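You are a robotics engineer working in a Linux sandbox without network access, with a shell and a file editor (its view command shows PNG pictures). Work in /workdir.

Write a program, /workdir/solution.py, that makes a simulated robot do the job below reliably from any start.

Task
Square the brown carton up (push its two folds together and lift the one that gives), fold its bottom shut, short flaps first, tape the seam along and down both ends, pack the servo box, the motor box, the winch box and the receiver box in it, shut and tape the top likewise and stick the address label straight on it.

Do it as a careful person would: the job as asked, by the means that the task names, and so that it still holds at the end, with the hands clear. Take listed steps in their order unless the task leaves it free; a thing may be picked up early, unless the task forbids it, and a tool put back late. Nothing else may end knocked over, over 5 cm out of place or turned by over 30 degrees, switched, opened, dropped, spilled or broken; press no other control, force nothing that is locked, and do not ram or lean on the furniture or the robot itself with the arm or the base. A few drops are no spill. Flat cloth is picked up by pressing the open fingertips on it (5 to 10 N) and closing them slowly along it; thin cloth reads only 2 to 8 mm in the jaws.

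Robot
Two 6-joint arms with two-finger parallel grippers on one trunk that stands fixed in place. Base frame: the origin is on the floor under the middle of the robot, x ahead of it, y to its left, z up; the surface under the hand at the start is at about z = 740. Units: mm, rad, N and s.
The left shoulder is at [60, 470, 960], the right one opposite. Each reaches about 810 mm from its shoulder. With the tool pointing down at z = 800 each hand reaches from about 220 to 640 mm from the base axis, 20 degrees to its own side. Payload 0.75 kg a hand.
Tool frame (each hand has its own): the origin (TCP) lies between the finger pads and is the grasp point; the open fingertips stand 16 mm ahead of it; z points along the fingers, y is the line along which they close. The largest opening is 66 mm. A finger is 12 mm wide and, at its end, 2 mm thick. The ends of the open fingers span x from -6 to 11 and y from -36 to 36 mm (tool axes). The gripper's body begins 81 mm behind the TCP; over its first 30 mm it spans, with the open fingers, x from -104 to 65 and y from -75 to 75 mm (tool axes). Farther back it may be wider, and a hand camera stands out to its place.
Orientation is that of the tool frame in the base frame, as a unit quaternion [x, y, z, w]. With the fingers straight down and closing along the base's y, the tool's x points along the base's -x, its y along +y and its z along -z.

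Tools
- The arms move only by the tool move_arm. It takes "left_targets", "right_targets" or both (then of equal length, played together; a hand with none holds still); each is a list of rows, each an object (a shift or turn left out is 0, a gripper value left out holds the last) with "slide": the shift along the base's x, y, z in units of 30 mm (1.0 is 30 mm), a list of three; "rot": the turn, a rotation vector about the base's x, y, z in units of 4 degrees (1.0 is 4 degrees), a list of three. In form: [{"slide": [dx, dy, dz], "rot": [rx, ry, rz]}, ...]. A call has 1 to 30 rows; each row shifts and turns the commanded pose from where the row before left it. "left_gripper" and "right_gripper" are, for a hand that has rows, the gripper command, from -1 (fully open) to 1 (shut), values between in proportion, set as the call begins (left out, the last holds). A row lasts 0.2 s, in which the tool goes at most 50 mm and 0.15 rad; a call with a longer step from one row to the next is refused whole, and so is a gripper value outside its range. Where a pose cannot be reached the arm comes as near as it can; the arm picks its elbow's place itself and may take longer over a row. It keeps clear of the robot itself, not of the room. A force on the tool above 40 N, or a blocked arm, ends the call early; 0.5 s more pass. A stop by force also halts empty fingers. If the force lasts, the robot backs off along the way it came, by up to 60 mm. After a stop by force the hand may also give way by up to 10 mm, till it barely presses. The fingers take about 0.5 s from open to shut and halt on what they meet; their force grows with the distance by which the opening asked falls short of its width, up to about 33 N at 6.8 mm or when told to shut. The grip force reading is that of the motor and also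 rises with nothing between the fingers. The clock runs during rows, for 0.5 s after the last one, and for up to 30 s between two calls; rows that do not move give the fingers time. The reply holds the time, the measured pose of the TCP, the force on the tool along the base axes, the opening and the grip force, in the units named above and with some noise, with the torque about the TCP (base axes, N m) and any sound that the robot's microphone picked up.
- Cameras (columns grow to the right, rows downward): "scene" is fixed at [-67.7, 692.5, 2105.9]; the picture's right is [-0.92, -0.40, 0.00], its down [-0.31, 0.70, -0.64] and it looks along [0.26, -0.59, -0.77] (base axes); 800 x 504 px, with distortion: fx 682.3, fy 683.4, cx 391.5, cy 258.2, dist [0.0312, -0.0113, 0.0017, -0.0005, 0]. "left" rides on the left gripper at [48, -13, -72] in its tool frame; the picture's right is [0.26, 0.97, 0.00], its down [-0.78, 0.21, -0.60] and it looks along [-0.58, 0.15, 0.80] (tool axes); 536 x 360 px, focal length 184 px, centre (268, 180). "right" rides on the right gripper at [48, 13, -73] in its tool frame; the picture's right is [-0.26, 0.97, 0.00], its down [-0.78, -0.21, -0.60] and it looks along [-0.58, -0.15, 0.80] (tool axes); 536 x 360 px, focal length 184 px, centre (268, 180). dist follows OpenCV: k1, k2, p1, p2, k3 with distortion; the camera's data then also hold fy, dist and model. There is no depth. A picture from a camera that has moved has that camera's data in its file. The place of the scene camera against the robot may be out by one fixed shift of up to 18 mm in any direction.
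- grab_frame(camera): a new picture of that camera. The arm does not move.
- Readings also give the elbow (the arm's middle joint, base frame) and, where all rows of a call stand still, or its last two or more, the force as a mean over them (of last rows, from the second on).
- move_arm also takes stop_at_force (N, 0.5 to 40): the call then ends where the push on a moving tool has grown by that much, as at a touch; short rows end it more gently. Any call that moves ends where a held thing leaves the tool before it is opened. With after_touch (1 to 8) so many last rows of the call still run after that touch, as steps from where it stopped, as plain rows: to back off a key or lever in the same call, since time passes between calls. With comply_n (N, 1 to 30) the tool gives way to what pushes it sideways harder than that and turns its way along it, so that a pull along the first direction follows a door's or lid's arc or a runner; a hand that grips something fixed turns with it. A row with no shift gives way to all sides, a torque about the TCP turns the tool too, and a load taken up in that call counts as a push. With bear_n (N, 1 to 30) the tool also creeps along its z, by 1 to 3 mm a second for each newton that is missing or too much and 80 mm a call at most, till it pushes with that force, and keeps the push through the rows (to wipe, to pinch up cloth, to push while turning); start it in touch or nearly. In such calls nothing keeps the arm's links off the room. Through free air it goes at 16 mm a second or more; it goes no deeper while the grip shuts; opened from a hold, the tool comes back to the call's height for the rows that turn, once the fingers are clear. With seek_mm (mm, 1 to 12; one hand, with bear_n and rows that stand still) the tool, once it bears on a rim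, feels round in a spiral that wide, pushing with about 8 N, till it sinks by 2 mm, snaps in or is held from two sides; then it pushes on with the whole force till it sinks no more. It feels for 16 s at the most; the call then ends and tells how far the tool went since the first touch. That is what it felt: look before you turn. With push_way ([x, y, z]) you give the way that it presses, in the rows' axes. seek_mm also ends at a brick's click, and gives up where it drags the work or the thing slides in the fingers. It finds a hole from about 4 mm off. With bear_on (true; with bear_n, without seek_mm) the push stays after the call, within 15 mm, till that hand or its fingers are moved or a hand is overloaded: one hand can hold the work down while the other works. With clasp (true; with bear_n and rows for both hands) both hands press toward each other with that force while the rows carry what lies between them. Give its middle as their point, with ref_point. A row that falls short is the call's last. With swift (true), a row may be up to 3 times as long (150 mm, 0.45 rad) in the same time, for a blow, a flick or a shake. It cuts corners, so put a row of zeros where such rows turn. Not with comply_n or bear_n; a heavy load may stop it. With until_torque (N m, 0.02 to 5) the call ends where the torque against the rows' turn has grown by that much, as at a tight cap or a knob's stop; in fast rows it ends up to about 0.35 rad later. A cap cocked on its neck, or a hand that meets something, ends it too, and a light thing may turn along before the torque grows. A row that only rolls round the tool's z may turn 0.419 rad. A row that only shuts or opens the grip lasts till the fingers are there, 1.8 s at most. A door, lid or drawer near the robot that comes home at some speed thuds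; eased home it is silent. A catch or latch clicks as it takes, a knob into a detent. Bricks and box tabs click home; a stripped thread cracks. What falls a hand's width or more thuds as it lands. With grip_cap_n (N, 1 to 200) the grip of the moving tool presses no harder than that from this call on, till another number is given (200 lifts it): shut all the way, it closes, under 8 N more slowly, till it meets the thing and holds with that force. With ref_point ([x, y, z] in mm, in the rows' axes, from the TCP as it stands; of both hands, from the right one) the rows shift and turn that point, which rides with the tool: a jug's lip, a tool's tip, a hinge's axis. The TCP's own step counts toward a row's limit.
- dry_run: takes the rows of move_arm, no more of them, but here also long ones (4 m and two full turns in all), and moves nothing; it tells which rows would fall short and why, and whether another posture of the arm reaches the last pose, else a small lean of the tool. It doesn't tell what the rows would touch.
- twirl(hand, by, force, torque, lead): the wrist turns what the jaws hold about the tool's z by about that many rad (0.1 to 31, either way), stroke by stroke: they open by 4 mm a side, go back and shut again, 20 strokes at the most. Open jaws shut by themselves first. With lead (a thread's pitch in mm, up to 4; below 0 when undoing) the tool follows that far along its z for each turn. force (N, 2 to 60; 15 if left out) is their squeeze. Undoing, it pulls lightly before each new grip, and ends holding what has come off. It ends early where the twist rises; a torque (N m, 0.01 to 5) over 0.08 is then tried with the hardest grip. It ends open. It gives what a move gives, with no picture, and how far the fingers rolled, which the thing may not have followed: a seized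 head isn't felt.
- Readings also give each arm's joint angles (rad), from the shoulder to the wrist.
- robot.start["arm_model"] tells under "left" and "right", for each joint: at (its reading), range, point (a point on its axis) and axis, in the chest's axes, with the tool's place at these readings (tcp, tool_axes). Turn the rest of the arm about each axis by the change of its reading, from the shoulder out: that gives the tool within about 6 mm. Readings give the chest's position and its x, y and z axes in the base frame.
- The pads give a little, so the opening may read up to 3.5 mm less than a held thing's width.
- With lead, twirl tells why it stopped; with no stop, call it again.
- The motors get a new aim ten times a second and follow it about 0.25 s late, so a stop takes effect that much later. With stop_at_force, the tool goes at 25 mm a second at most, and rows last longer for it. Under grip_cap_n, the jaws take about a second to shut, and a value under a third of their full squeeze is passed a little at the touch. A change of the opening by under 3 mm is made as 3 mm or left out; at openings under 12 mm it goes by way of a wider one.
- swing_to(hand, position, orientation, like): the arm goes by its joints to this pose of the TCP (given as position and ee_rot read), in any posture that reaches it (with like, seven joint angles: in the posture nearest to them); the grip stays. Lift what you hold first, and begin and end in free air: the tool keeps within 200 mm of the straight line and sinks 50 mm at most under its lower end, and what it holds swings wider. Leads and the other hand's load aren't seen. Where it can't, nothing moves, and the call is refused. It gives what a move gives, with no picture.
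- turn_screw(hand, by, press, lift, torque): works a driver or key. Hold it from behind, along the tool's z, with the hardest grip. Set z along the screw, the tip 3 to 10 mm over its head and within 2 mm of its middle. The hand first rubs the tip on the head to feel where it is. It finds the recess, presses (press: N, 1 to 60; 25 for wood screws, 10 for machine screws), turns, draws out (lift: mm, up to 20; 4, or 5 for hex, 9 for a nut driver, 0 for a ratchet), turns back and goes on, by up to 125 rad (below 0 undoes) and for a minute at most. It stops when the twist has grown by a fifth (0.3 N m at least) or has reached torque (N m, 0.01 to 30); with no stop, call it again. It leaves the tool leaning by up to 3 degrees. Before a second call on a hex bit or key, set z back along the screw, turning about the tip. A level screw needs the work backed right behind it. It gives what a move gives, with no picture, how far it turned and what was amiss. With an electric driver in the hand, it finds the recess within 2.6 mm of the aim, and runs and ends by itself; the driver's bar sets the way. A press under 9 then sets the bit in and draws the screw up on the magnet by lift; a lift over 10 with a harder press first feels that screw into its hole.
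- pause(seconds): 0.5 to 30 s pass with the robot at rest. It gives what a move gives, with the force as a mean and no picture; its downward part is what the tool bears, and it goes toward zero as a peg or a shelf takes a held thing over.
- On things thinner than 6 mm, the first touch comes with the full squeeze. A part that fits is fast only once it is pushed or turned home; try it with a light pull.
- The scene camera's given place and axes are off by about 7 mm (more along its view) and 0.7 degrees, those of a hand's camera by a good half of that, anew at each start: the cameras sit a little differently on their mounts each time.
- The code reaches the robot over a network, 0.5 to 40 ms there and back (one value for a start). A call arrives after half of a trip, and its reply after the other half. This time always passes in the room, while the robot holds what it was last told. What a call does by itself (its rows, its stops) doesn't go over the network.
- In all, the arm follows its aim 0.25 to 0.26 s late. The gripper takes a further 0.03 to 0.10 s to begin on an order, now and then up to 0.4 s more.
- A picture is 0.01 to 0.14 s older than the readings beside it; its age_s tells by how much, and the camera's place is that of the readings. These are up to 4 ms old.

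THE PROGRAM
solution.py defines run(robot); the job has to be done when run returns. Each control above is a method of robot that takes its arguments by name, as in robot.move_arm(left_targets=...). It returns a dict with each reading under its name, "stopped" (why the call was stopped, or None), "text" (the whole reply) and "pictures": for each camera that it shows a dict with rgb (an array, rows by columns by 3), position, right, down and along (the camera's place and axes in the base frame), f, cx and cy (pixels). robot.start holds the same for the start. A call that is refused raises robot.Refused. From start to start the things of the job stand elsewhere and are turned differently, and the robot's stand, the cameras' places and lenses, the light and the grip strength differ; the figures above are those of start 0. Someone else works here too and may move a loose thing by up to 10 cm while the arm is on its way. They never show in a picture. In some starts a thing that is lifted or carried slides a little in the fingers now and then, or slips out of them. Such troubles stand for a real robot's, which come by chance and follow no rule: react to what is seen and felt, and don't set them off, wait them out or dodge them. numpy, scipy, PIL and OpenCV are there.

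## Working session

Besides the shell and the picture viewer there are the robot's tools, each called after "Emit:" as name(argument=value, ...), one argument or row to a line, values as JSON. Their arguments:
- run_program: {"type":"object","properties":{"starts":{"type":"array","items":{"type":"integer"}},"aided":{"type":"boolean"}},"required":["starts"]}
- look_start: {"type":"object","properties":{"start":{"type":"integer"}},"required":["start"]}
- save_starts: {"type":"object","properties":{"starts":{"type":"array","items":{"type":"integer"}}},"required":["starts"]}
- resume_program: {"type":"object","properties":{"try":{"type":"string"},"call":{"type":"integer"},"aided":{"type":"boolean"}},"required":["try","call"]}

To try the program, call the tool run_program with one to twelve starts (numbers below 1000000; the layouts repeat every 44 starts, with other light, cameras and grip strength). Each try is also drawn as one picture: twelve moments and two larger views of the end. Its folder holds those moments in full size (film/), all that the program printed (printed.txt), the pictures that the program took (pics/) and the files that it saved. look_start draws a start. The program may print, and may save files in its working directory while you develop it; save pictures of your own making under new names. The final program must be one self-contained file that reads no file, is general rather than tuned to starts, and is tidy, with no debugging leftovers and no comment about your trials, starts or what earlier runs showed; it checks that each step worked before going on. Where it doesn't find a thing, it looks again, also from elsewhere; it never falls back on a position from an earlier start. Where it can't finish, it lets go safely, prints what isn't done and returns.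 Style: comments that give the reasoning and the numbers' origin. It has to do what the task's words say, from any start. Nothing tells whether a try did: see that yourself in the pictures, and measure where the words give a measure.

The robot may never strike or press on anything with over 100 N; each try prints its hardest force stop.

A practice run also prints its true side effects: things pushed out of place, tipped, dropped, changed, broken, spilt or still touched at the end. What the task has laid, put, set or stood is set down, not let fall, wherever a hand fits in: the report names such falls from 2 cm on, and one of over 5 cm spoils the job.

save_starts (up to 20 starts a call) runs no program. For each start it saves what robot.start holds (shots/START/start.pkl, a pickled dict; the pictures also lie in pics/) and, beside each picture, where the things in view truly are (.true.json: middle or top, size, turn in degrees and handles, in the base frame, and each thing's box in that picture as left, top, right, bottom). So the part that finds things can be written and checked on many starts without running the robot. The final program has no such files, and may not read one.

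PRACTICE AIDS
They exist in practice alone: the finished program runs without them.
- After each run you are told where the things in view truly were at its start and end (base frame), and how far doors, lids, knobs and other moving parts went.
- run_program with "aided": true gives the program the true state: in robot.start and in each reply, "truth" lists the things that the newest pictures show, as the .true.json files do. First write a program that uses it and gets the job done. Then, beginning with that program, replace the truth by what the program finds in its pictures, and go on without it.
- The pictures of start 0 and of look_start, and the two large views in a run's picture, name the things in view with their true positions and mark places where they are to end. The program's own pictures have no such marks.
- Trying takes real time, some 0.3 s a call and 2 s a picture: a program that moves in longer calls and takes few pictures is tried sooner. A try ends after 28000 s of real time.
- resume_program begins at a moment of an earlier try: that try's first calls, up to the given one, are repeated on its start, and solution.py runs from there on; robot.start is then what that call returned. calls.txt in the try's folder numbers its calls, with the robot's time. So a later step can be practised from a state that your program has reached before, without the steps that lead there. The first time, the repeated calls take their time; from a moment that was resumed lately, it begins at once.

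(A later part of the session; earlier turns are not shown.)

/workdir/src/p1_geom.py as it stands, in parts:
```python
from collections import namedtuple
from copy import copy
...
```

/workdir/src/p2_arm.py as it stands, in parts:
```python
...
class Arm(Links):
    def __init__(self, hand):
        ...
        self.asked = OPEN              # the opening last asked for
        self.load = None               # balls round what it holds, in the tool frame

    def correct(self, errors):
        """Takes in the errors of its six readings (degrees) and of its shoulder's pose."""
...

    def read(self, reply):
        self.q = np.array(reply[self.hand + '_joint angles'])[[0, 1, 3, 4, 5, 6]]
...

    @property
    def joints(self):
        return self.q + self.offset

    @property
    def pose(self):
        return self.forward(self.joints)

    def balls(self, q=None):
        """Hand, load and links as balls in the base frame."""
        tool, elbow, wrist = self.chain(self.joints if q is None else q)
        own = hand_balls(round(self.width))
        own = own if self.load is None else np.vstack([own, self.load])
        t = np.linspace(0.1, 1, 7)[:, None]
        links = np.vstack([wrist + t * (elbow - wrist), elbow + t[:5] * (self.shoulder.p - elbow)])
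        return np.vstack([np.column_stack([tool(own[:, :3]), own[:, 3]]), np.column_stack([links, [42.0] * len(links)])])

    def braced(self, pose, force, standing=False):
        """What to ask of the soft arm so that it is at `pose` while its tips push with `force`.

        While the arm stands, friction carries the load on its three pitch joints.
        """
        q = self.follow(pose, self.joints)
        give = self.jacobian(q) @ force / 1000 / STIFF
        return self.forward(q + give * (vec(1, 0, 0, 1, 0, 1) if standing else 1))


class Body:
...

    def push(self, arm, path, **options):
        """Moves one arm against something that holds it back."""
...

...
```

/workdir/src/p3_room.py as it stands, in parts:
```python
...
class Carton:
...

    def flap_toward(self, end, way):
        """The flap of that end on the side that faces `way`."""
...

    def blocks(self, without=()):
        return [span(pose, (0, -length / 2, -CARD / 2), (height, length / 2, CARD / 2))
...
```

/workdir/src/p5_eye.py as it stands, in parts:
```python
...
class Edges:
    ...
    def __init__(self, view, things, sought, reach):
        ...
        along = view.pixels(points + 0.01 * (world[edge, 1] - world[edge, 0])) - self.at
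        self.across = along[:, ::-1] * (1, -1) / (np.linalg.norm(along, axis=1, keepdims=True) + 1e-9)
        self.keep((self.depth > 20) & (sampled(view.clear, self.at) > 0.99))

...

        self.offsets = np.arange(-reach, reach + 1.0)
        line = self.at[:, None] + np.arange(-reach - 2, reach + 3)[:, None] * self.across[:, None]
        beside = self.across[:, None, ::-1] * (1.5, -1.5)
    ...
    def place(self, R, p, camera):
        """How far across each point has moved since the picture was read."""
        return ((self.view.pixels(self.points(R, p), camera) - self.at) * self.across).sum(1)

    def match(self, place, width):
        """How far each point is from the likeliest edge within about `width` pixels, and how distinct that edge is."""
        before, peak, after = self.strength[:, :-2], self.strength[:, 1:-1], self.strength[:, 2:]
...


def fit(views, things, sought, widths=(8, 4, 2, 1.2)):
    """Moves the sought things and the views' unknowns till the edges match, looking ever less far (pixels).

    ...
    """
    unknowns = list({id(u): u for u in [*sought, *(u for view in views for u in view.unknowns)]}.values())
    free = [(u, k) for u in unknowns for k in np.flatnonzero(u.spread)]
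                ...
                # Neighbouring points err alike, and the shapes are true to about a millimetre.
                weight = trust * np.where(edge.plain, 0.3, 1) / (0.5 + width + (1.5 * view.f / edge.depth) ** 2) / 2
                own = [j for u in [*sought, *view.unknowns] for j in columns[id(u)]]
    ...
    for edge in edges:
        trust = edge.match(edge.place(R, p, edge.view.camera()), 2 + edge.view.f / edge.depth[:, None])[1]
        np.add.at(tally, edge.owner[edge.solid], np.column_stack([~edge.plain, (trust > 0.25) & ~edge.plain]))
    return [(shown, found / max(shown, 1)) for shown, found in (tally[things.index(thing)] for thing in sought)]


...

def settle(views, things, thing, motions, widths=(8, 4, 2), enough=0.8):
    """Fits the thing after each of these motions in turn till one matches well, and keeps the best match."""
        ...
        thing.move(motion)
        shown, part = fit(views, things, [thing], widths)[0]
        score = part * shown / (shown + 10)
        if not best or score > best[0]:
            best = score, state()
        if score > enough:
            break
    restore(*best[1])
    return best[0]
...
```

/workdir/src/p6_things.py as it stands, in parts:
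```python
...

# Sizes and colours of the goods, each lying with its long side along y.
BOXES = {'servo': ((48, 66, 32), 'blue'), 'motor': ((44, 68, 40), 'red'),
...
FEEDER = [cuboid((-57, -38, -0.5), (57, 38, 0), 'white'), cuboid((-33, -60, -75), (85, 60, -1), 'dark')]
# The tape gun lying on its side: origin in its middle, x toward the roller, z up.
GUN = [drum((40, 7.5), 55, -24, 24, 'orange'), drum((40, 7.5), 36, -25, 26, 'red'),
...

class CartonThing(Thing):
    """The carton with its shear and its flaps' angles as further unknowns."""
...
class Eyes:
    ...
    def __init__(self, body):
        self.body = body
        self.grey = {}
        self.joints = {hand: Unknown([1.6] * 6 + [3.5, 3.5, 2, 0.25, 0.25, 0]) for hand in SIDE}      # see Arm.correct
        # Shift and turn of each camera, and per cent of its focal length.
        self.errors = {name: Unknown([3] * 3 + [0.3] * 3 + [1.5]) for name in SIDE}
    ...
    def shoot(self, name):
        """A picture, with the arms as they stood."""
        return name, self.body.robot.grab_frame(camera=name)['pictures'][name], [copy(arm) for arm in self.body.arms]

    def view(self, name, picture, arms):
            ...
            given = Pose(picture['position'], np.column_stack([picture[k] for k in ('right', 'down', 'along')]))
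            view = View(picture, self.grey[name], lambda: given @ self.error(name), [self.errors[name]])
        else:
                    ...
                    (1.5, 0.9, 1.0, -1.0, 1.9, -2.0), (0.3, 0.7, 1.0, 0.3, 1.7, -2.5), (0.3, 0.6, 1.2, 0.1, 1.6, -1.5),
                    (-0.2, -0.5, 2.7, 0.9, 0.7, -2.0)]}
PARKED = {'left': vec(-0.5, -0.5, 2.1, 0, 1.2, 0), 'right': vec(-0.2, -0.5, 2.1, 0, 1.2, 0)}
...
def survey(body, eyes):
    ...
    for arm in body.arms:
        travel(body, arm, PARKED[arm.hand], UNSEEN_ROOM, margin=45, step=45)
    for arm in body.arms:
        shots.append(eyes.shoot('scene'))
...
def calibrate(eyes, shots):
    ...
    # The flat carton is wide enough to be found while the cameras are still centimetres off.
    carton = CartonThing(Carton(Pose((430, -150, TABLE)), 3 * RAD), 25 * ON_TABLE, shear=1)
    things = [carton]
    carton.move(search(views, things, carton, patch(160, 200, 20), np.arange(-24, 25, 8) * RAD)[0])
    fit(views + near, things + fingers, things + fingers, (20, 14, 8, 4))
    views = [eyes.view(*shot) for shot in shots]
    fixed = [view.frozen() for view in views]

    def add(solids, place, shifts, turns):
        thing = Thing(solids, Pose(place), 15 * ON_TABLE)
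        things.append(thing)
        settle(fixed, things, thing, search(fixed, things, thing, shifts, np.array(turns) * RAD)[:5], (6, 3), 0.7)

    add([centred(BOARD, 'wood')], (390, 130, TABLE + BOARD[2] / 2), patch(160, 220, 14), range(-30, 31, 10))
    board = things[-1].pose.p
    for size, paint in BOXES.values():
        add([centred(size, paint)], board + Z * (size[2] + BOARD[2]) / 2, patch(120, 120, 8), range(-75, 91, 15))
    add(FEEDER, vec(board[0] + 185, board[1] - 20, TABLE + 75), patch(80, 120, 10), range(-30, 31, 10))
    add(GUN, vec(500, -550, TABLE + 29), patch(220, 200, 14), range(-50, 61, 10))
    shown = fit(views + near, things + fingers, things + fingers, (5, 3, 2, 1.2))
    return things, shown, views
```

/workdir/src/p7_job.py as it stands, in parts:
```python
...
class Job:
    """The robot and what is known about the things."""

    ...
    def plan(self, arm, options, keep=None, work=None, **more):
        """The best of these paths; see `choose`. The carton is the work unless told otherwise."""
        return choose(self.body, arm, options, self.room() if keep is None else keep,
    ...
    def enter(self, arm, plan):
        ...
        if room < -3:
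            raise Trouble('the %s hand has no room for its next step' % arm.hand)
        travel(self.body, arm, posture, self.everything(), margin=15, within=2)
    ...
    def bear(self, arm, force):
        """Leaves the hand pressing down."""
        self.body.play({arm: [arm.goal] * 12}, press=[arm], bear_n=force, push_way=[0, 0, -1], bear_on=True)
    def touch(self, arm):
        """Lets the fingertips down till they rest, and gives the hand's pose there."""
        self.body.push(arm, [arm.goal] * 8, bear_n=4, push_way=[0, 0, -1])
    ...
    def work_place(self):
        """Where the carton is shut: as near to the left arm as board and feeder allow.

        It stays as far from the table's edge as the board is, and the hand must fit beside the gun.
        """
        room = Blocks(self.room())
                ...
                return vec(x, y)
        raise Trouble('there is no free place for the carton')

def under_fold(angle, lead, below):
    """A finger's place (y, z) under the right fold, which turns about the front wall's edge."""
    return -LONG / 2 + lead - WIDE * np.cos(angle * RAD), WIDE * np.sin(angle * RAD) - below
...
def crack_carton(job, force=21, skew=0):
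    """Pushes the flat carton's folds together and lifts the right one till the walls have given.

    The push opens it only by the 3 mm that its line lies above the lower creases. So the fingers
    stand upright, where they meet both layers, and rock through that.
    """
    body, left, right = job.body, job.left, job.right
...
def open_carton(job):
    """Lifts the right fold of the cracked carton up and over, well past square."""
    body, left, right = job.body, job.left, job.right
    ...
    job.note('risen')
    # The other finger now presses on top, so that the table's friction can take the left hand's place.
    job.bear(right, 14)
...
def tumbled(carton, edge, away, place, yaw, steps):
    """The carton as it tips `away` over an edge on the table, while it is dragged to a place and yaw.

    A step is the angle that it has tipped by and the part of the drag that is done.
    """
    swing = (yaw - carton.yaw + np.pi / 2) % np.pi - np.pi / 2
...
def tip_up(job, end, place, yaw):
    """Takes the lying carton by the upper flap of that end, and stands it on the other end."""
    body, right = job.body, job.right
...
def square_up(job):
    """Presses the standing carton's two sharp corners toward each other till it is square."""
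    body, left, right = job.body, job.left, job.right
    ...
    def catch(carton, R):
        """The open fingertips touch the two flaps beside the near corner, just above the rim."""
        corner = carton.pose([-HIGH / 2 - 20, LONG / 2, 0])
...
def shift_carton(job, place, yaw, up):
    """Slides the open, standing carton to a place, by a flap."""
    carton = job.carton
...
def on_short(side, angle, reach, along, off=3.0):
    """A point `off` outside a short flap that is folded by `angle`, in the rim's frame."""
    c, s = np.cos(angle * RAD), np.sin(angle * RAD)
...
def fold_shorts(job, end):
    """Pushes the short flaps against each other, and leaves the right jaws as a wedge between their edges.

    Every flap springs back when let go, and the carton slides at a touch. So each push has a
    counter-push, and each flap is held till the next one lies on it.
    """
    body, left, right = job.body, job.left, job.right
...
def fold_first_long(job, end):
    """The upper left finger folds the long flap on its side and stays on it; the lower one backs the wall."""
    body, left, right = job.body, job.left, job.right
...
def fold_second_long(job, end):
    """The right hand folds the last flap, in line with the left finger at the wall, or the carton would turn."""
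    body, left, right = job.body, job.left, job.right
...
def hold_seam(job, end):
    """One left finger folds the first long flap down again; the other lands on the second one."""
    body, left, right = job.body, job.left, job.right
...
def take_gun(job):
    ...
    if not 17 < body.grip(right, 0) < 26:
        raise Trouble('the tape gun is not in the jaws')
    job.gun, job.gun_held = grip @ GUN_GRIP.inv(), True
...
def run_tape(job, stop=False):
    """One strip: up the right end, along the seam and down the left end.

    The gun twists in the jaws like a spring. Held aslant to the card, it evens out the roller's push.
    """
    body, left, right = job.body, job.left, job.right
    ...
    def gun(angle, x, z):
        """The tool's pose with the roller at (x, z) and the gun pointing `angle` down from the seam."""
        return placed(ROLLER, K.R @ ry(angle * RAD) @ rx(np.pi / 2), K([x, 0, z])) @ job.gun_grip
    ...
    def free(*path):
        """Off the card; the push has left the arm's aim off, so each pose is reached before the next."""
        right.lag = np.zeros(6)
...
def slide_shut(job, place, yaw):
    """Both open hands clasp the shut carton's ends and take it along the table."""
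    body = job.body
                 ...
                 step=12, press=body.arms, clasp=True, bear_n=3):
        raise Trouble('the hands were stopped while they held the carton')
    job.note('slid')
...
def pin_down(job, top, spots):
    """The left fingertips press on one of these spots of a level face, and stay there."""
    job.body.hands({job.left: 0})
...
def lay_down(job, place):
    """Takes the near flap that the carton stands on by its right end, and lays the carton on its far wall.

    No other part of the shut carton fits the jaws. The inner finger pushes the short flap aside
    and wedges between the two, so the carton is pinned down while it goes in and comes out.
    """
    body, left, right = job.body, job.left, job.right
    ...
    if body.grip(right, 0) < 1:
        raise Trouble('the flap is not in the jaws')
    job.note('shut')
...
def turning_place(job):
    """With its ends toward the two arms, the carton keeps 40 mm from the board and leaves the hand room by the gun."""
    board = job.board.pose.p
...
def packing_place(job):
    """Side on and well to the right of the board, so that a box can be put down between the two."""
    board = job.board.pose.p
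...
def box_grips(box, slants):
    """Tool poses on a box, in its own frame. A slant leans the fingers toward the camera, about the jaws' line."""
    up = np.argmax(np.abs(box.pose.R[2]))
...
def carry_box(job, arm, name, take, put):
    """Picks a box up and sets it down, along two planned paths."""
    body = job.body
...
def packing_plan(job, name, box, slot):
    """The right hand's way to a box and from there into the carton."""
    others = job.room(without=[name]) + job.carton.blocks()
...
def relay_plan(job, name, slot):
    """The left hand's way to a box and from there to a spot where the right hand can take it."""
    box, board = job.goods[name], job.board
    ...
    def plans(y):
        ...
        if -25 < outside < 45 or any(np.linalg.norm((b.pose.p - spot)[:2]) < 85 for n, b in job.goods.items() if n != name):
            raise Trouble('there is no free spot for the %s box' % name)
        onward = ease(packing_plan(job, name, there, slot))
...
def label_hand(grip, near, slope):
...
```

View /workdir/v/a.png

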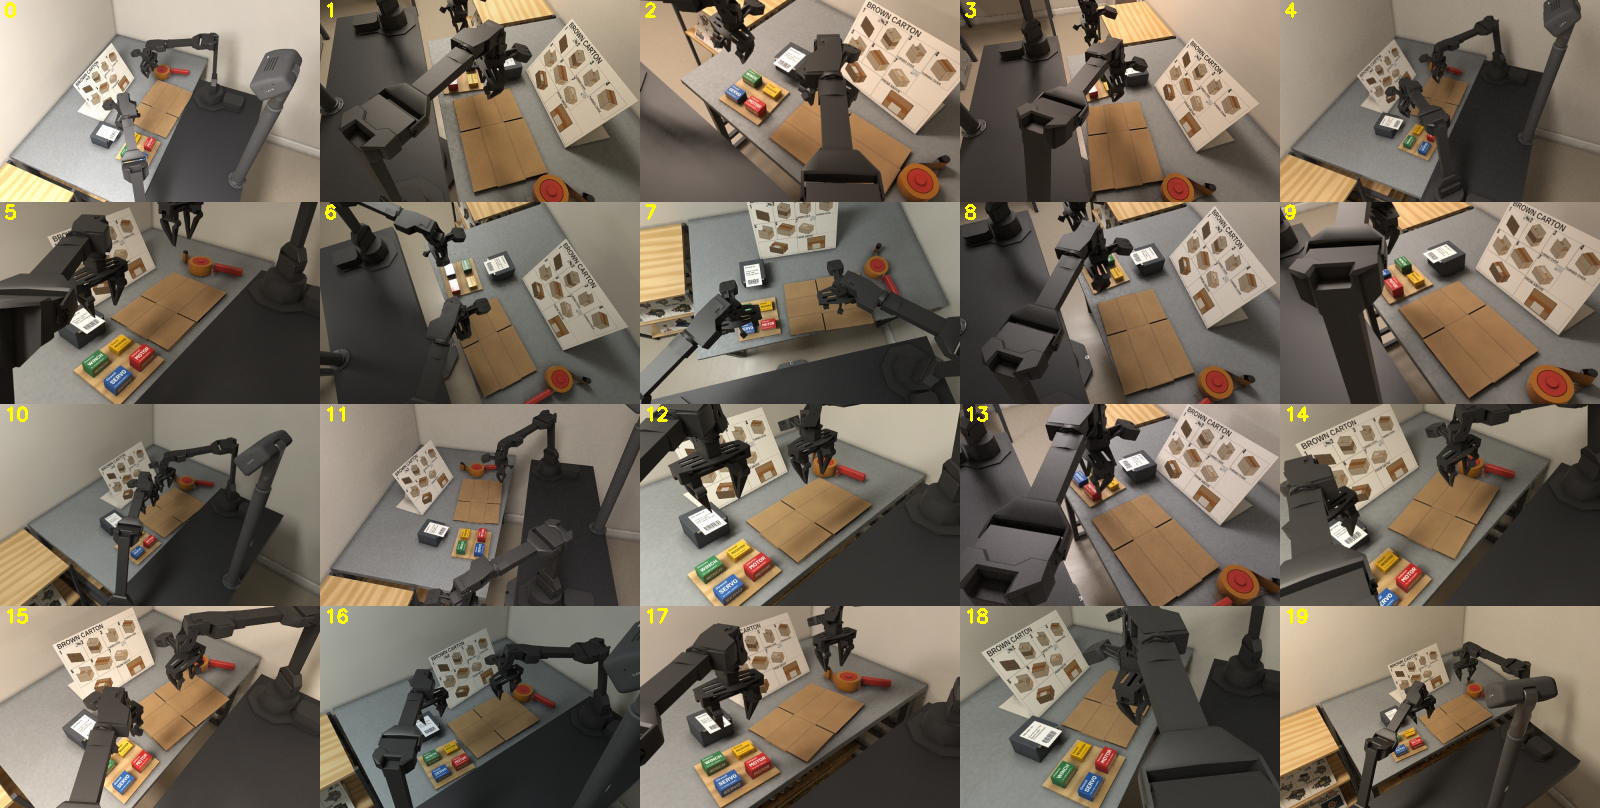

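```bash
cd /workdir
cat > g2.py <<'E'
import sys; sys.path.insert(0,'src'); from lib import *
A=Arm('right'); A.width=66; M=nominal_mount('right'); rng=np.random.default_rng(0)
eyes=Eyes(None); eyes.grey['right']=np.ones(3); A.q=PARKED['right']; L=Arm('left'); L.width=66; L.q=PARKED['left']
v=eyes.view('right',dict(rgb=np.zeros((360,536,3)),f=183.7,cx=268,cy=180),[L,A])
pts=np.vstack([Pose((rng.uniform(400,624),rng.uniform(-653,-447),769),rz(rng.uniform(-6,27)*RAD))([(-154,-18,15),(-80,-18,15),(40,60,24),(40,-45,24),(141,-50,20)]) for _ in range(60)])
B=Blocks(UNSEEN_ROOM); out=[]
def cover(q):
    c=A.forward(q)@M; z=c.local(pts)[:,2]; return ((sampled(v.clear,v.pixels(pts,c))>.5)*(z>50)), np.median(z)
print('parked',A.forward(PARKED['right']).p,cover(PARKED['right'])[0].mean(),[round(cover(vec(*q))[0].mean(),2) for q in SURVEY['right']])
for _ in range(40000):
    q=np.round(rng.uniform((-.4,-.6,.8,-1,.6,-2.5),(.7,.8,2.7,1,1.9,2.5)),1); c,z=cover(q)
    if c.mean()>.8 and z<380 and B.clearance(A.balls(q))>50: out.append((round(c.mean()-z/1500,2),round(c.mean(),2),round(z),q.tolist(),I(A.forward(q).p)))
for o in sorted(out)[::-1][:10]: print(o)
E
python g2.py
```

```text
parked [ 330.2 -524.8 1054.8] 0.8933333333333333 [np.float64(0.1), np.float64(0.0), np.float64(0.0), np.float64(0.61), np.float64(0.02), np.float64(0.01), np.float64(0.42)]
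(np.float64(0.77), np.float64(0.97), 308, [0.5, 0.4, 1.8, -0.7, 1.7, 0.2], '[389,-436,929]')
(np.float64(0.77), np.float64(0.94), 257, [0.5, 0.5, 1.6, -0.9, 1.3, 2.2], '[520,-391,913]')
(np.float64(0.76), np.float64(1.0), 360, [0.5, 0.3, 1.7, -0.3, 1.8, 0.6], '[351,-377,954]')
(np.float64(0.76), np.float64(0.99), 335, [0.5, 0.3, 1.8, -0.6, 1.7, 0.2], '[377,-424,949]')
(np.float64(0.74), np.float64(0.99), 377, [0.2, -0.5, 2.5, -0.5, 1.4, -0.1], '[217,-535,956]')
(np.float64(0.74), np.float64(0.99), 370, [0.7, 0.7, 1.2, -0.8, 1.6, 2.1], '[514,-275,924]')
(np.float64(0.74), np.float64(0.98), 359, [0.7, 0.7, 1.0, -0.8, 1.7, 1.5], '[529,-261,978]')
(np.float64(0.74), np.float64(0.97), 346, [0.7, -0.0, 1.9, -0.7, 1.6, -1.3], '[364,-382,1020]')
(np.float64(0.74), np.float64(0.96), 324, [0.6, 0.6, 1.1, -0.7, 1.8, -1.4], '[504,-318,993]')
(np.float64(0.74), np.float64(0.94), 305, [0.6, 0.3, 1.8, -0.9, 1.1, 2.0], '[492,-344,936]')
```

```bash
cd /workdir && python - <<'E'
s=open('src/p5_eye.py').read()
s=s.replace('''        self.across = along[:, ::-1] * (1, -1) / (np.linalg.norm(along, axis=1, keepdims=True) + 1e-9)
''','''        # A step across is a pixel, or up to three where a thing is so near that a pixel is under 1.4 mm.
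        self.across = along[:, ::-1] * (1, -1) / (np.linalg.norm(along, axis=1, keepdims=True) + 1e-9)
        self.across *= np.clip(1.4 * view.f / np.maximum(self.depth, 20), 1, 3)[:, None]
''')
s=s.replace('''        self.offsets = np.arange(-reach, reach + 1.0)
''','''        self.step = np.linalg.norm(self.across, axis=1)
        self.grain = view.f / self.depth / self.step      # steps to a millimetre
        self.offsets = np.arange(-reach, reach + 1.0)
''')
s=s.replace('''        """How far across each point has moved since the picture was read."""
        return ((self.view.pixels(self.points(R, p), camera) - self.at) * self.across).sum(1)''','''        """How many steps across each point has moved since the picture was read."""
        return ((self.view.pixels(self.points(R, p), camera) - self.at) * self.across).sum(1) / self.step ** 2''')
s=s.replace("within about `width` pixels","within about `width` steps").replace("(1.5 * view.f / edge.depth) ** 2","(1.5 * edge.grain) ** 2").replace("2 + edge.view.f / edge.depth[:, None]","1.5 + edge.grain[:, None]")
a=s.index('def fit('); b=s.index('    unknowns = list({id(u)')
s=s[:a]+'''class Match(namedtuple('Match', 'shown part doubt')):
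    """How many points of a thing's colour edges should show, what part of them does, and by about
    how many mm (a degree counts as one) its pose may be off."""

    @property
    def score(self):
        return self.part * self.shown / (self.shown + 10)

    @property
    def sure(self):
        return self.score > 0.5 and self.doubt < 4

    @property
    def refuted(self):
        return self.shown > 25 and self.part < 0.45


def fit(views, things, sought, widths=(8, 4, 2, 1.2)):
    """Moves the sought things and the views' unknowns till the edges match, looking ever less far for them."""
'''+s[b:]
s=s.replace('''    return [(shown, found / max(shown, 1)) for shown, found in (tally[things.index(thing)] for thing in sought)]
''','''    variance = np.diag(np.linalg.inv(normal))
    return [Match(shown, found / max(shown, 1), np.sqrt(sum(variance[j] for j in columns[id(thing)] if free[j][1] < 6)))
            for thing in sought for shown, found in [tally[things.index(thing)]]]
''')
s=s.replace('''        shown, part = fit(views, things, [thing], widths)[0]
        score = part * shown / (shown + 10)
        if not best or score > best[0]:
            best = score, state()
        if score > enough:
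            break
''','''        match = fit(views, things, [thing], widths)[0]
        if not best or match.score > best[0].score:
            best = match, state()
        if match.score > enough:
            break
''').replace("widths=(8, 4, 2), enough=0.8","widths=(8, 4, 2, 1.2), enough=0.75")
open('src/p5_eye.py','w').write(s)

s=open('src/p6_things.py').read()
a=s.index('# Sizes and colours of the goods'); b=s.index('class CartonThing')
s=s[:a]+'''# Sizes as measured on pictures. The goods, in the order of the task, lie with their long side along y.
GOODS = {'servo box': 'blue', 'motor box': 'red', 'winch box': 'green', 'receiver box': 'yellow'}
SIZES = {'servo box': (48, 66, 32), 'motor box': (44, 68, 40), 'winch box': (46, 64, 36), 'receiver box': (44, 60, 24),
         'board': (190, 200, 9), 'label': (114, 76, 0.5)}
SHAPES = {name: [centred(SIZES[name], paint)] for name, paint in {**GOODS, 'board': 'wood', 'label': 'white'}.items()}
# The feeder, in the frame of the label that lies on it.
SHAPES['feeder'] = SHAPES['label'] + [cuboid((-33, -60, -75), (85, 60, -1), 'dark')]
# The tape gun lying on its side: origin in its middle, x toward the roller, z up.
SHAPES['tape gun'] = [drum((40, 7.5), 55, -24, 24, 'orange'), drum((40, 7.5), 36, -25, 26, 'red'),
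                      cuboid((-154, -29, -15), (-22, -8, 15), 'red')]
ON_TABLE = vec(1, 1, 0, 0, 0, 0.5)      # a spread for what can only slide and turn


'''+s[b:]
s=s.replace('''[copy(arm) for arm in self.body.arms]''','''[arm.bare() for arm in self.body.arms]''')
s=s.replace('''            view = View(picture, self.grey[name], lambda: given @ self.error(name), [self.errors[name]])''','''            stray = Unknown([self.slack] * 3 + [0] * 3)
            view = View(picture, self.grey[name], lambda: given @ nudge(stray.x) @ self.error(name), [stray, self.errors[name]])''')
s=s.replace('''        self.grey = {}
''','''        self.grey = {}
        self.slack = 0      # by how many mm the scene camera may yield to the hands' cameras
''')
s=s.replace("(-0.2, -0.5, 2.7, 0.9, 0.7, -2.0)]}","(0.5, 0.3, 1.8, -0.6, 1.7, 0.2), (-0.2, -0.5, 2.7, 0.9, 0.7, -2.0)]}")
s=s.replace('''        travel(body, arm, PARKED[arm.hand], UNSEEN_ROOM, margin=45, step=45)
    return shots''','''        travel(body, arm, PARKED[arm.hand], UNSEEN_ROOM, margin=45, step=45)
    return shots + [eyes.shoot('right')]''')
a=s.index('    carton = CartonThing(Carton(Pose((430')
s=s[:a]+'''    carton = CartonThing(Carton(Pose((430, -150, TABLE)), 3 * RAD), 25 * ON_TABLE, shear=1)
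    things = [carton]
    carton.move(search(views, things, carton, patch(160, 200, 20), np.arange(-24, 25, 8) * RAD)[0])
    fit(views + near, things + fingers, things + fingers, (20, 14, 8, 4))
    views = [eyes.view(*shot) for shot in shots]
    fixed, names = [view.frozen() for view in views], ['carton']

    def add(name, place, shifts, turns):
        thing = Thing(SHAPES[name], Pose(place), 15 * ON_TABLE)
        things.append(thing)
        names.append(name)
        settle(fixed, things, thing, search(fixed, things, thing, shifts, np.array(turns) * RAD)[:5], (6, 3), 0.7)
        return thing.pose.p

    board = add('board', (390, 130, TABLE + 4.5), patch(160, 220, 14), range(-30, 31, 10))
    for name in GOODS:
        add(name, board + Z * (4.5 + SIZES[name][2] / 2), patch(120, 120, 8), range(-75, 91, 15))
    add('feeder', vec(board[0] + 185, board[1] - 20, TABLE + 75), patch(80, 120, 10), range(-30, 31, 10))
    add('tape gun', vec(500, -550, TABLE + 29), patch(220, 200, 14), range(-50, 61, 10))
    matches = fit(views + near, things + fingers, things + fingers, (5, 3, 2, 1.2))
    if matches[0].part < 0.8:
        raise Trouble('the flat carton does not show clearly enough to set the cameras by')
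    for unknown in (*eyes.joints.values(), *eyes.errors.values()):
        unknown.spread[:] = 0
    eyes.slack = 2
    return dict(zip(names, things)), dict(zip(names, matches))
'''
open('src/p6_things.py','w').write(s)

s=open('src/p2_arm.py').read()
s=s.replace('''        self.load = None               # balls round what it holds, in the tool frame
''','''        self.load = None               # balls round what it holds, in the tool frame
        self.engaged = False           # whether its fingers are at work on something
''').replace('''    def read(self, reply):''','''    def bare(self):
        """The arm as it stands now, without its load."""
        arm = copy(self)
        arm.load = None
        return arm

    def read(self, reply):''')
open('src/p2_arm.py','w').write(s)

s=open('src/p3_room.py').read()
s=s.replace('''    @property
    def yaw(self):
        return np.arctan2(-self.pose.R[0, 1], self.pose.R[1, 1])
''','''    @property
    def yaw(self):
        return np.arctan2(-self.pose.R[0, 1], self.pose.R[1, 1])

    @property
    def up(self):
        """The end that is uppermost, or None while it lies."""
        return None if abs(self.pose.R[2, 0]) < 0.7 else 'top' if self.pose.R[2, 0] > 0 else 'bottom'

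    def swing_to(self, yaw):
        """The least turn to a yaw; the carton looks the same from the front and from behind."""
        return (yaw - self.yaw + np.pi / 2) % np.pi - np.pi / 2

    def near(self, place, yaw, mm, degrees):
        return np.linalg.norm(self.middle[:2] - place) < mm and abs(self.swing_to(yaw)) < degrees * RAD

    def moved(self, motion):
        return Carton(motion @ self.pose, self.shear, self.folds)

    def sheared(self, shear):
        """Lying, it keeps its lower wall; standing, its middle."""
        other = Carton(self.pose, shear, self.folds)
        return other.moved(Pose(self.middle - other.middle)) if self.up else other
''')
s=s.replace('''    def blocks(self, without=()):''','''    def fold(self, flap):
        """In degrees."""
        return self.folds.get(flap, 0) / RAD

    def blocks(self, without=()):''')
open('src/p3_room.py','w').write(s)
E
cat > src/p7_know.py <<'E'

# ---------------------------------------------------------------- keeping track of the things

class Moved(Trouble):
    """A thing is not where the step was planned for."""


GUN_BLOCKS = ([((-154, -30, -29), (-15, -4, 18), Pose()), ((60, -63, -29), (154, -10, 29), Pose())]
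              + [((-53, -22, -29), (53, 22, 29), Pose((40, 7.5, 0), rz(k * np.pi / 4))) for k in range(4)])
GAZE = unit((-0.33, 0, 0.94))      # from a hand's camera past its open fingers, in the tool frame


class Job:
    """The robot and what is known about the things."""

    def __init__(self, robot):
        self.body = Body(robot)
        self.left, self.right = self.body.arms
        self.eyes = Eyes(self.body)
        self.carton = None
        self.last_seen = None      # the carton as the pictures last showed it
        self.places = {}           # name: pose, of what lies about
        self.packed = {}           # name: pose in the carton's frame
        self.held = {}             # name: arm and pose in its tool frame
        self.gun_place = None      # where the tape gun belongs
        self.taped = set()         # the carton's ends

    # ---- what is where

    def pose(self, name):
        if name == 'carton':
            return Pose(self.carton.middle, self.carton.pose.R)
        if name in self.held:
            return self.held[name][0].pose @ self.held[name][1]
        return self.carton.pose @ self.packed[name] if name in self.packed else self.places[name]

    def block(self, name):
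        return Block(self.pose(name), SIZES[name])

    def room(self, without=()):
        """Everything that lies about, but for the carton."""
        feeder = self.places['feeder']
        foot = vec(*feeder.p[:2], TABLE)
        blocks = [span(feeder, (-36, -61, -75), (88, 61, 2)), span(feeder, (-58, -39, -2), (0, 39, 2)), self.leaflet, self.wall]
        if 'tape gun' in self.places:
            blocks += [span(self.places['tape gun'] @ part, low, high) for low, high, part in GUN_BLOCKS]
        return blocks + [self.block(name) for name in self.places if name in SIZES and name not in without]

    def everything(self):
        return self.room() + self.carton.blocks()

    def things(self, without=None):
        found = [Thing(SHAPES[name], self.pose(name)) for name in (*self.places, *self.packed, *self.held) if name != without]
        return found + [CartonThing(self.carton)] * (without != 'carton')

    # ---- looking

    def begin(self):
        things, matches = calibrate(self.eyes, survey(self.body, self.eyes))
        for arm in self.body.arms:
            arm.goal = arm.correct(self.eyes.joints[arm.hand].x).pose
        self.carton = self.last_seen = things.pop('carton').carton
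        self.places = {name: thing.pose for name, thing in things.items()}
        # The leaflet leans back from behind the feeder, and a wall stands beyond the gun.
        x, y, _ = self.places['feeder'].p
        self.leaflet = span(Pose((x + 95, y, TABLE), ry(25 * RAD)), (0, -540, 0), (300, -70, 320))
        self.wall = span(Pose((0, y - 870, TABLE)), (-400, -300, -300), (1200, 0, 1200))
        for name in things:
            if matches[name].score < 0.6:
                self.find(name, self.body.arms)

    def glance(self, name):
        """Views from the scene camera, and from those hands that have the thing before their cameras."""
        names, middle = ['scene'], self.pose(name).p
        for arm in self.body.arms:
            local = (arm.pose @ nominal_mount(arm.hand)).local(middle)
            if local[2] + (130 if name == 'carton' else 50) > 0.7 * np.linalg.norm(local[:2]):
                names.append(arm.hand)
        return [self.eyes.view(*self.eyes.shoot(camera)) for camera in names]

    def look(self, arm, point, bearings, tilts=(15, 35), distances=(300, 360)):
        """Takes an empty hand to where its camera sees a point along one of these directions; gives that view."""
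        mount, options = nominal_mount(arm.hand), []
        upright = frame(GAZE, x=X).T
        for R, distance in product(leans(bearings, tilts, (0, 90, 180, 270)), distances):
            options.append([placed(mount.p, R @ upright, point - R[:, 2] * distance)] * 2)
        plan = self.plan(arm, options, self.everything(), [], enough=30)
        if plan.room < 15:
            raise Trouble('the %s hand has no room to look from there' % arm.hand)
        travel(self.body, arm, plan.posture, self.everything(), step=45)
        self.body.hands({arm: OPEN})
        return self.eyes.view(*self.eyes.shoot(arm.hand))

    def guess(self, name, spread, carton=None, pose=None):
        """A thing as it is thought to be, free to move as far as it can."""
        if name != 'carton':
            return Thing(SHAPES[name], pose or self.pose(name), spread * (vec(1, 1, 1, 1, 1, 1) if name in self.held else ON_TABLE))
        carton = carton or self.carton
        loose = {(wall, end): 2 if end in self.taped else 10 if carton.up in (end, None) else 2
                 for wall, end in CartonThing.FLAPS if carton.shear > 10 * RAD}
        return CartonThing(carton, spread * ON_TABLE, 1 if self.taped else 6, loose)

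    def accept(self, name, thing):
        if name == 'carton':
            self.carton = self.last_seen = thing.carton
        elif name in self.held:
            arm = self.held[name][0]
            self.held[name] = arm, arm.pose.inv() @ thing.pose
        elif name in self.packed:
            self.packed[name] = self.carton.pose.inv() @ thing.pose
        else:
            self.places[name] = thing.pose

    def track(self, name, views, spread=8):
        """Fits a thing near where it is thought to be, and takes that in unless the views speak against it."""
        thing = self.guess(name, spread)
        match = settle(views, self.things(name) + [thing], thing, [Pose()])
        if match.part > 0.55:
            self.accept(name, thing)
        return match

    def states(self, name):
        """The ways in which a thing may have come to rest."""
        if name == 'carton':
            cartons = [self.carton] + [self.last_seen] * (self.last_seen is not self.carton)
            if not self.taped:
                cartons += [c.sheared(shear * RAD) for c in cartons for shear in ((65, 78, 90) if c.up else (3, 14, 28, 42, 56, 70))]
            return [self.guess(name, 15, carton=c) for c in cartons]
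        pose = self.pose(name)
        if name not in GOODS:
            return [self.guess(name, 15)]
        levels = [TABLE, TABLE + SIZES['board'][2]]
        return [self.guess(name, 15)] + [self.guess(name, 15, pose=Pose((*pose.p[:2], z + np.abs(R[2]) @ SIZES[name] / 2), R))
                                         for R in (np.eye(3), ry(np.pi / 2), rx(np.pi / 2)) for z in levels]

    def hunt(self, name, views, far):
        """Searches the views for a thing in each of its states, up to `far` from where it was."""
        others, best = self.things(name), None
        views = [view.frozen() for view in views]
        step, turns = (12, range(-40, 41, 10)) if name not in GOODS else (9, range(-75, 91, 15))
        for thing in self.states(name):
            motions = search(views, others + [thing], thing, patch(far, far, step), np.array(turns) * RAD)
            match = settle(views, others + [thing], thing, motions[:3])
            if not best or match.score > best[0].score:
                best = match, thing
            if match.score > 0.75:
                break
        if best[0].sure:
            self.accept(name, best[1])
        return best[0]

    def find(self, name, free, spread=8):
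        """Makes sure of where a thing is; if need be the `free` arms go and look from other sides."""
        views = self.glance(name)
        sides = [(arm, -arm.side * bearing) for bearing in (60, 0, 120) for arm in free]
        while True:
            match = self.track(name, views, spread)
            if not (match.sure and match.part > 0.7) and match.shown > 15 and self.hunt(name, views, 130).sure:
                match = self.track(name, views, spread)
            if match.sure:
                return self.review(views, name)
            if not sides:
                raise Trouble('the %s is not to be seen' % name)
            arm, bearing = sides.pop(0)
            try:
                views.append(self.look(arm, self.pose(name).p, (bearing - 30, bearing, bearing + 30)))
            except Trouble:
                pass

    def review(self, views, seen):
        """Others work here too: searches for whatever else ought to show in these views and does not."""
        names, things = list(self.places), self.things()
        for name, match in zip(names, fit([view.frozen() for view in views], things, things[:len(names)], [2])):
            if name != seen and match.shown > 40 and match.part < 0.25:
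                self.hunt(name, views, 130)

    def confirm(self, name, *plans):
        """Looks once more from the beginning of the plans, and gives their paths, shifted with the thing."""
        before, match = self.pose(name), self.track(name, self.glance(name), 5)
        if match.refuted:
            self.find(name, [plan.arm for plan in plans])
            raise Moved
        if max(np.divide(before.gap(self.pose(name)), (8, 6 * RAD))) > 1:
            raise Moved
        return [[self.pose(name) @ before.inv() @ pose for pose in plan.path] for plan in plans]

    # ---- moving among them

    def plan(self, arm, options, keep=None, work=None, **more):
        """The best of these paths; see `choose`. The carton is the work unless told otherwise."""
        return choose(self.body, arm, options, self.room() if keep is None else keep,
                      self.carton.blocks() if work is None else work, **more)

    def enter(self, plan):
        """Takes the arm to the beginning of a planned path."""
        if plan.room < -3:
            raise Trouble('the %s hand has no room for its next step' % plan.arm.hand)
        travel(self.body, plan.arm, plan.posture, self.everything(), margin=15, within=2)
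        return plan

    def reach(self, arm, *options, **more):
        return self.enter(self.plan(arm, *options, **more))

    def bear(self, arm, force):
        """Leaves the hand pressing down."""
        self.body.play({arm: [arm.goal] * 12}, press=[arm], bear_n=force, push_way=[0, 0, -1], bear_on=True)

    def touch(self, arm):
        """Lets the fingertips down till they rest, and gives the hand's pose there."""
        self.body.push(arm, [arm.goal] * 8, bear_n=4, push_way=[0, 0, -1])
        arm.goal = arm.pose
        return arm.pose

    def take(self, name, arm, balls):
        """Notes that a thing is in the jaws; `balls` lie round it in its own frame."""
        pose = arm.pose.inv() @ self.places.pop(name)
        self.held[name], arm.load = (arm, pose), np.column_stack([pose(balls[:, :3]), balls[:, 3]])

    def leave(self, name, pose=None):
        self.places[name] = pose or self.pose(name)
        self.held.pop(name)[0].load = None


def patient(step):
    """Begins a step anew when its thing turns out to have moved while the arm was on its way."""
    def again(*args):
        for _ in range(4):
            try:
                return step(*args)
            except Moved:
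                pass
        raise Trouble('the work does not stay where it is seen')
    return again
E
sed -i '/        foot = vec(\*feeder.p\[:2\], TABLE)/d' src/p7_know.py; sed -i '/self.engaged = False/d' src/p2_arm.py; git --version 2>/dev/null | head -1; cat old/scripts/lay.py 2>/dev/null || cat lay.py
```

```text
import json,glob,sys
sys.path.insert(0,'/workdir/src'); from lib import *
def truth(i):
    T={}
    for c in ['scene','left','right']:
        for t in json.load(open(f'/workdir/shots/{i}/pics/000_{c}.true.json'))['things']: T[t['name']]=t
    return T
def layjob(i):
    T=truth(i); lab=T['address label']['centre']; job=mockjob(lab[0]-124,lab[1]-230)
    job.label=tpose(T['address label']); C=None
    if 'brown carton' in T: C=tpose(T['brown carton'],740)
    else:
        t=T['brown carton inside']; C=Pose(t['top'],rz((t['yaw']+90)*RAD))@Pose((44.5,0,-88))
    job.carton=Carton(C,2*RAD)
    if 'goods board' in T: job.board=tblock(T['goods board'])
    for n in GOODS:
        if n+' box' in T: job.goods[n]=tblock(T[n+' box'])
    if 'red tape gun' in T: t=T['red tape gun']; job.gun=Pose(t['centre'],rz(t['yaw']*RAD))
    return job,T
if __name__=='__main__':
  for i in range(20):
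    job,T=layjob(i); C=job.carton.pose; B=job.board
    fold=C(np.array([[x,120,4] for x in np.linspace(-135,135,28)]))
    print(i,C.p[:2].round(),round(C.yaw/RAD),'board',C.local(B.pose.p)[:2].round(),round(B.pose.yaw/RAD),'gap',B.distance(fold).min().round(),'feeder',C.local(job.label.p)[:2].round(),'gun',C.local(job.gun.p)[:2].round() if 'red tape gun' in T else None,'dist',np.linalg.norm(C([0,125,0])[:2]-shoulder('left')[:2]).round())
```

```bash
cd /workdir && mv src/p7_job.py old/p7_job_aided.py && cat > src/p8_steps.py <<'E'

# ---------------------------------------------------------------- places for the work

SQUARING_YAW = 10 * RAD      # its sharp corners then point at the two hands
WORK_YAW = 52 * RAD          # the left hand can then hold the carton while the gun goes down either end
PACKING_YAW = 85 * RAD


def work_place(job):
    """Where the carton is shut: as near to the left arm as board and feeder allow.

    It stays as far from the table's edge as the board is, and the hand must fit beside the gun.
    """
    room, (x, y, _) = Blocks(job.room(without=GOODS)), job.home['board'].p
    for y in np.arange(min(y - 200, max(-140, job.home['tape gun'].p[1] + 270)), -400, -5):
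        K = Carton.standing((x + 5, y), WORK_YAW, 'bottom').rim
        outline = [(*K([u * 124, v * 87, 0])[:2], z, 0) for u in (-1, 0, 1) for v in (-1, 0, 1) for z in (TABLE + 5, TABLE + 70)]
        if room.clearance(np.array(outline)) > 22:
            return vec(x + 5, y)
    raise Trouble('there is no free place for the carton')


def squaring_place(job):
    """Unsquared, the carton is 300 mm long."""
    x, y = work_place(job)
    return vec(x, min(y, job.places['board'].p[1] - 290))


def turning_place(job):
    """With its ends toward the two arms, the carton keeps 40 mm from the board and leaves the hand room by the gun."""
    return vec(job.home['board'].p[0] + 40, min(job.places['board'].p[1] - 272, max(-115, job.places['tape gun'].p[1] + 300)))


def packing_place(job):
    """Side on and well to the right of the board, so that a box can be put down between the two."""
    return vec(job.home['board'].p[0] + 5, max(job.places['tape gun'].p[1] + 190, min(job.places['board'].p[1] - 370, -200)))


# ---------------------------------------------------------------- squaring the carton up

def under_fold(angle, lead, below):
    """A finger's place (y, z) under the right fold, which turns about the front wall's edge."""
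    return -LONG / 2 + lead - WIDE * np.cos(angle * RAD), WIDE * np.sin(angle * RAD) - below


def stand_at_folds(job, plans, places, enough):
    """Brings a hand to each fold, at the best of these places along them.

    The left fingertips stand on the table, or the carton would slip under them.
    """
    both = max(possible(plans, places), key=lambda both: min(enough, both[0].room, both[1].room))
    stop, path = job.confirm('carton', *map(job.enter, both))
    job.body.move({job.left: stop[1:], job.right: path[1:2]}, step=10)
    job.body.move({job.left: stop[1:], job.right: path[1:2]})
    return job.touch(job.left), path


@patient
def crack_carton(job, force, skew):
    """Pushes the flat carton's folds together and lifts the right one till the walls have given.

    The push opens it only by the 3 mm that its line lies above the lower creases. So the fingers
    stand upright, where they meet both layers, and rock through that.
    """
    body, left, right = job.body, job.left, job.right
    C = job.carton.pose
    way = C.R[:, 1]
    body.hands({left: 0, right: 0})
    # Angle of the walls, lean of the tool and push in N.
    steps = ((1.2, -2, force), (7, 6, force), (16, 8, 0.6 * force), (29, 8, 6), (42, 8, 2))

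    def plans(x):
        stops = [[placed(TIP, R, C([x, y, z])) for y, z in ((132, 35), (130, 5))]
                 for R in leans((-60, -75, -90), (12, 18, 24), (0, 150, 180, 210), C.R)]
        pushes = [[placed(TIP, C.R @ rx((across + skew) * RAD) @ ry(along * RAD) @ DOWN @ rz(roll),
                          C([np.clip(x, -34, 34), y, z]))
                   for across, (y, z) in [(-2, (-304, 30)), (-2, (-303, 5))]
                   + [(across, under_fold(a, 4, 1.5 + a / 6)) for a, across, _ in steps]]
                  for along in (0, -15, 15) for roll in (0, np.pi)]
        return job.plan(left, stops), job.plan(right, pushes)

    stop, path = stand_at_folds(job, plans, (-34, 0, -64, 34), 8)
    lift = Z * (job.touch(right).p[2] - path[1].p[2] + 5)
    body.move({left: [left.braced(stop, -way * s[2], standing=True) for s in steps],
               right: [right.braced(pose.shifted(lift), way * s[2]) for pose, s in zip(path[2:], steps)]},
              press=body.arms, step=4)
    body.move({left: [stop], right: [path[4].shifted(-way * 4), path[1].shifted(Z * 12), path[0].shifted(Z * 40)]}, step=9)
    retreat(body, left, -90 * stop.R[:, 2])
    job.carton = job.carton.sheared(11 * RAD)


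@patient
def open_carton(job):
    """Lifts the right fold of the cracked carton up and over, well past square."""
    body, left, right = job.body, job.left, job.right
    C, shear = job.carton.pose, job.carton.shear / RAD
    body.hands({left: 0, right: OPEN})
    first = under_fold(shear, -16, min(10, 3 * shear - 4))
    rise = [under_fold(a, 14, min(14, a)) for a in np.linspace(shear, 70, 7)]
    # Creases spring back to 0.4 of their largest fold. On the way over, the carton is slid to the
    # right, to keep its left wall off the goods.
    over = [under_fold(a, slid - CARD / np.sin(a * RAD) + 18 / np.tan(a * RAD), below)
            for a, slid, below in ((83, 10, 14), (95, 8, 15), (108, 5, 16), (134, -35, 20),
                                   (120, -35, 18), (105, -35, 16), (92, -35, 12), (90, -36, 2))]
    risen = Carton(C, 82 * RAD).blocks()

    def plans(x):
        stops = [[placed(TIP, R, C([x, y, z])) for y, z in ((134, 35), (130, 7))]
                 for R in leans((-75, -90, -105), (30, 35, 42), (30, 120, 150, 180, 210), C.R)]
        pushes = [[placed(TIP - Y * OPEN / 2 * np.sign(R[1, 1]), R, C([np.clip(x, -34, 34), y, z]))
                   for y, z in [np.add(first, (-3, 35)), first] + rise + over]
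                  for R in (C.R @ rx(20 * RAD) @ ry(along * RAD) @ DOWN @ rz(roll)
                            for along in (0, -15, 15) for roll in (0, np.pi))]
        return job.plan(left, stops, job.room() + risen), job.plan(right, pushes)

    stop, path = stand_at_folds(job, plans, (-34, 0, 34, -64, 64, -74), 10)
    body.push(right, path[2:10], step=6)
    # The other finger now presses on top, so that the table's friction can take the left hand's place.
    job.bear(right, 14)
    retreat(body, left, -50 * stop.R[:, 2], C.R @ vec(0, 120, 130))
    body.push(right, path[10:12], step=7, bear_n=10, push_way=[0, 0, -1])
    body.push(right, path[12:13], step=7)
    body.push(right, path[13:15], step=7)
    body.push(right, path[15:], step=3)
    retreat(body, right, C.R @ vec(0, -12, 12), Z * 60)
    job.carton = job.carton.sheared(52 * RAD).moved(Pose(-30 * C.R[:, 1]))


def tumbled(carton, edge, away, place, yaw, steps):
    """The carton as it tips `away` over an edge on the table, while it is dragged to a place and yaw.

    A step is the angle that it has tipped by and the part of the drag that is done.
    """
    def moved(angle, part, shift):
        R = rz(part * carton.swing_to(yaw)) @ turn(np.cross(Z, away) * angle * RAD)
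        return carton.moved(placed(edge, R, edge + part * shift))

    shift = np.r_[place - moved(90, 1, 0).middle[:2], 0]
    return [moved(angle, part, shift) for angle, part in steps]


def pinch_flap(job, *path, **options):
    """Shuts the right jaws, if need be on the way; a flap between them reads 2 mm."""
    if path:
        job.body.go(job.right, *path, grips={job.right: 0}, rest=2, **options)
    if job.body.grip(job.right, 0) < 1:
        raise Trouble('the flap is not in the jaws')


def leave_flap(job):
    job.body.grip(job.right, 30)
    job.body.go(job.right, job.right.pose @ Pose((0, 0, -65)), step=20)


@patient
def tip_up(job, end, place, yaw):
    """Takes the lying carton by the upper flap of that end, and stands it on the other end."""
    body, right = job.body, job.right
    carton = job.carton
    away = carton.pose.R[:, 0] * (1 if end == 'bottom' else -1)
    low = Pose(vec(*carton.middle[:2], TABLE), frame(Z, x=away))
    edge = low([HIGH / 2 + (FLAP if end == 'bottom' else CARD), 0, 0])
    way = tumbled(carton, edge, low.R[:, 0], place, yaw, ((25, 0.05), (35, 0.3), (50, 0.75), (65, 1), (78, 1), (90, 1)))
    # The flap is taken in line with the carton's weight. It is bent up, as the hand cannot lie level.
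    crease = low @ Pose((-HIGH / 2, 0, WIDE * np.sin(carton.shear) + CARD / 2))
    paths = []
    for R in leans((0, 15, 30, 45, -15, -30), [90], (90, 270)):
        grip = Pose((-60, 0, 0), R)
        first = crease @ Pose(R=ry(27 * RAD)) @ grip
        paths.append([(first @ Pose((0, 0, -50))).shifted(-Z * 14), first.shifted(-Z * 14), first]
                     + [step.pose @ carton.pose.inv() @ crease @ grip for step in way])
    body.hands({right: 60})
    path, = job.confirm('carton', job.reach(right, paths))
    body.go(right, path[1], step=10, within=2)
    pinch_flap(job, path[2], step=4)
    body.carry(right, path[3:], step=12)
    # Its own weight no longer presses it flatter.
    job.carton = Carton.standing(place, way[-1].yaw, end, max(carton.shear, 78 * RAD), carton.folds)
    leave_flap(job)


def flap_plan(job, flaps, places, way):
    """Brings the right hand over one of the upright flaps; its path goes with the cartons along `way`."""
    paths = []
    for flap, along, skew, face in product(flaps, places, (0, -20, 20, -40, 40), (Z, -Z)):
        grip = Pose((64, along, 0), frame(rz(skew * RAD) @ -X, y=face))
        poses = [carton.plate(flap) @ grip for carton in way]
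        paths.append([poses[0] @ Pose((0, 0, -50))] + poses)
    job.body.hands({job.right: 44})
    return job.reach(job.right, paths)


@patient
def square_up(job):
    """Presses the standing carton's two sharp corners toward each other till it is square."""
    body, left, right = job.body, job.left, job.right
    # It springs back by a degree or two.
    way = [job.carton.sheared(shear) for shear in np.linspace(job.carton.shear, 93 * RAD, 3)]

    def catch(carton, R):
        """The open fingertips touch the two flaps beside the near corner, just above the rim."""
        corner = carton.pose([-HIGH / 2 - 20, LONG / 2, 0])
        front, side = -carton.plate('front').R[:, 2], -carton.plate('left').R[:, 2]
        half = R[:, 1] * np.sign(R[:, 1] @ front) * OPEN / 2
        return placed(TIP, R, np.linalg.solve([front, side, Z], [front @ (corner - half),
                                                                 side @ (corner + half) + CARD / 2, corner[2]]))

    paths = [[catch(way[0], R).shifted(-unit(R[:, 2] * vec(1, 1, 0)) * 50)] + [catch(c, R) for c in way]
             for R in leans((-15, -25, -35), (55, 70, 85), (0, 180))]
    body.hands({left: OPEN})
    # The right hand holds the flap next to the far corner.
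    held, path = job.confirm('carton', flap_plan(job, [('back', 'bottom')], [-80], way), job.reach(left, paths))
    body.go(right, held[1], step=12, within=2)
    pinch_flap(job)
    body.go(left, path[1], step=10, within=2)
    body.move({left: path[2:], right: held[2:]}, step=6)
    body.move({left: [path[-1]], right: [held[-1]]})
    job.carton = job.carton.sheared(np.pi / 2)
    body.go(left, path[-1].shifted(path[0].p - path[1].p), path[-1] @ Pose((0, 0, -110)), step=20)
    leave_flap(job)


@patient
def shift_carton(job, place, yaw):
    """Slides the open, standing carton to a place, by a flap."""
    carton = job.carton
    middle, shift = carton.middle, np.r_[place - carton.middle[:2], 0]
    way = [carton.moved(placed(middle, rz(t * carton.swing_to(yaw)), middle + t * shift)) for t in (0, 0.33, 0.67, 1)]
    path, = job.confirm('carton', flap_plan(job, [(wall, carton.up) for wall in WALLS], [0], way))
    job.body.go(job.right, path[1], step=12, within=2)
    pinch_flap(job)
    job.body.carry(job.right, path[2:], step=12)
    job.carton = way[-1]
    leave_flap(job)


# ---------------------------------------------------------------- folding an end shut

def on_short(side, angle, reach, along, off=3.0):
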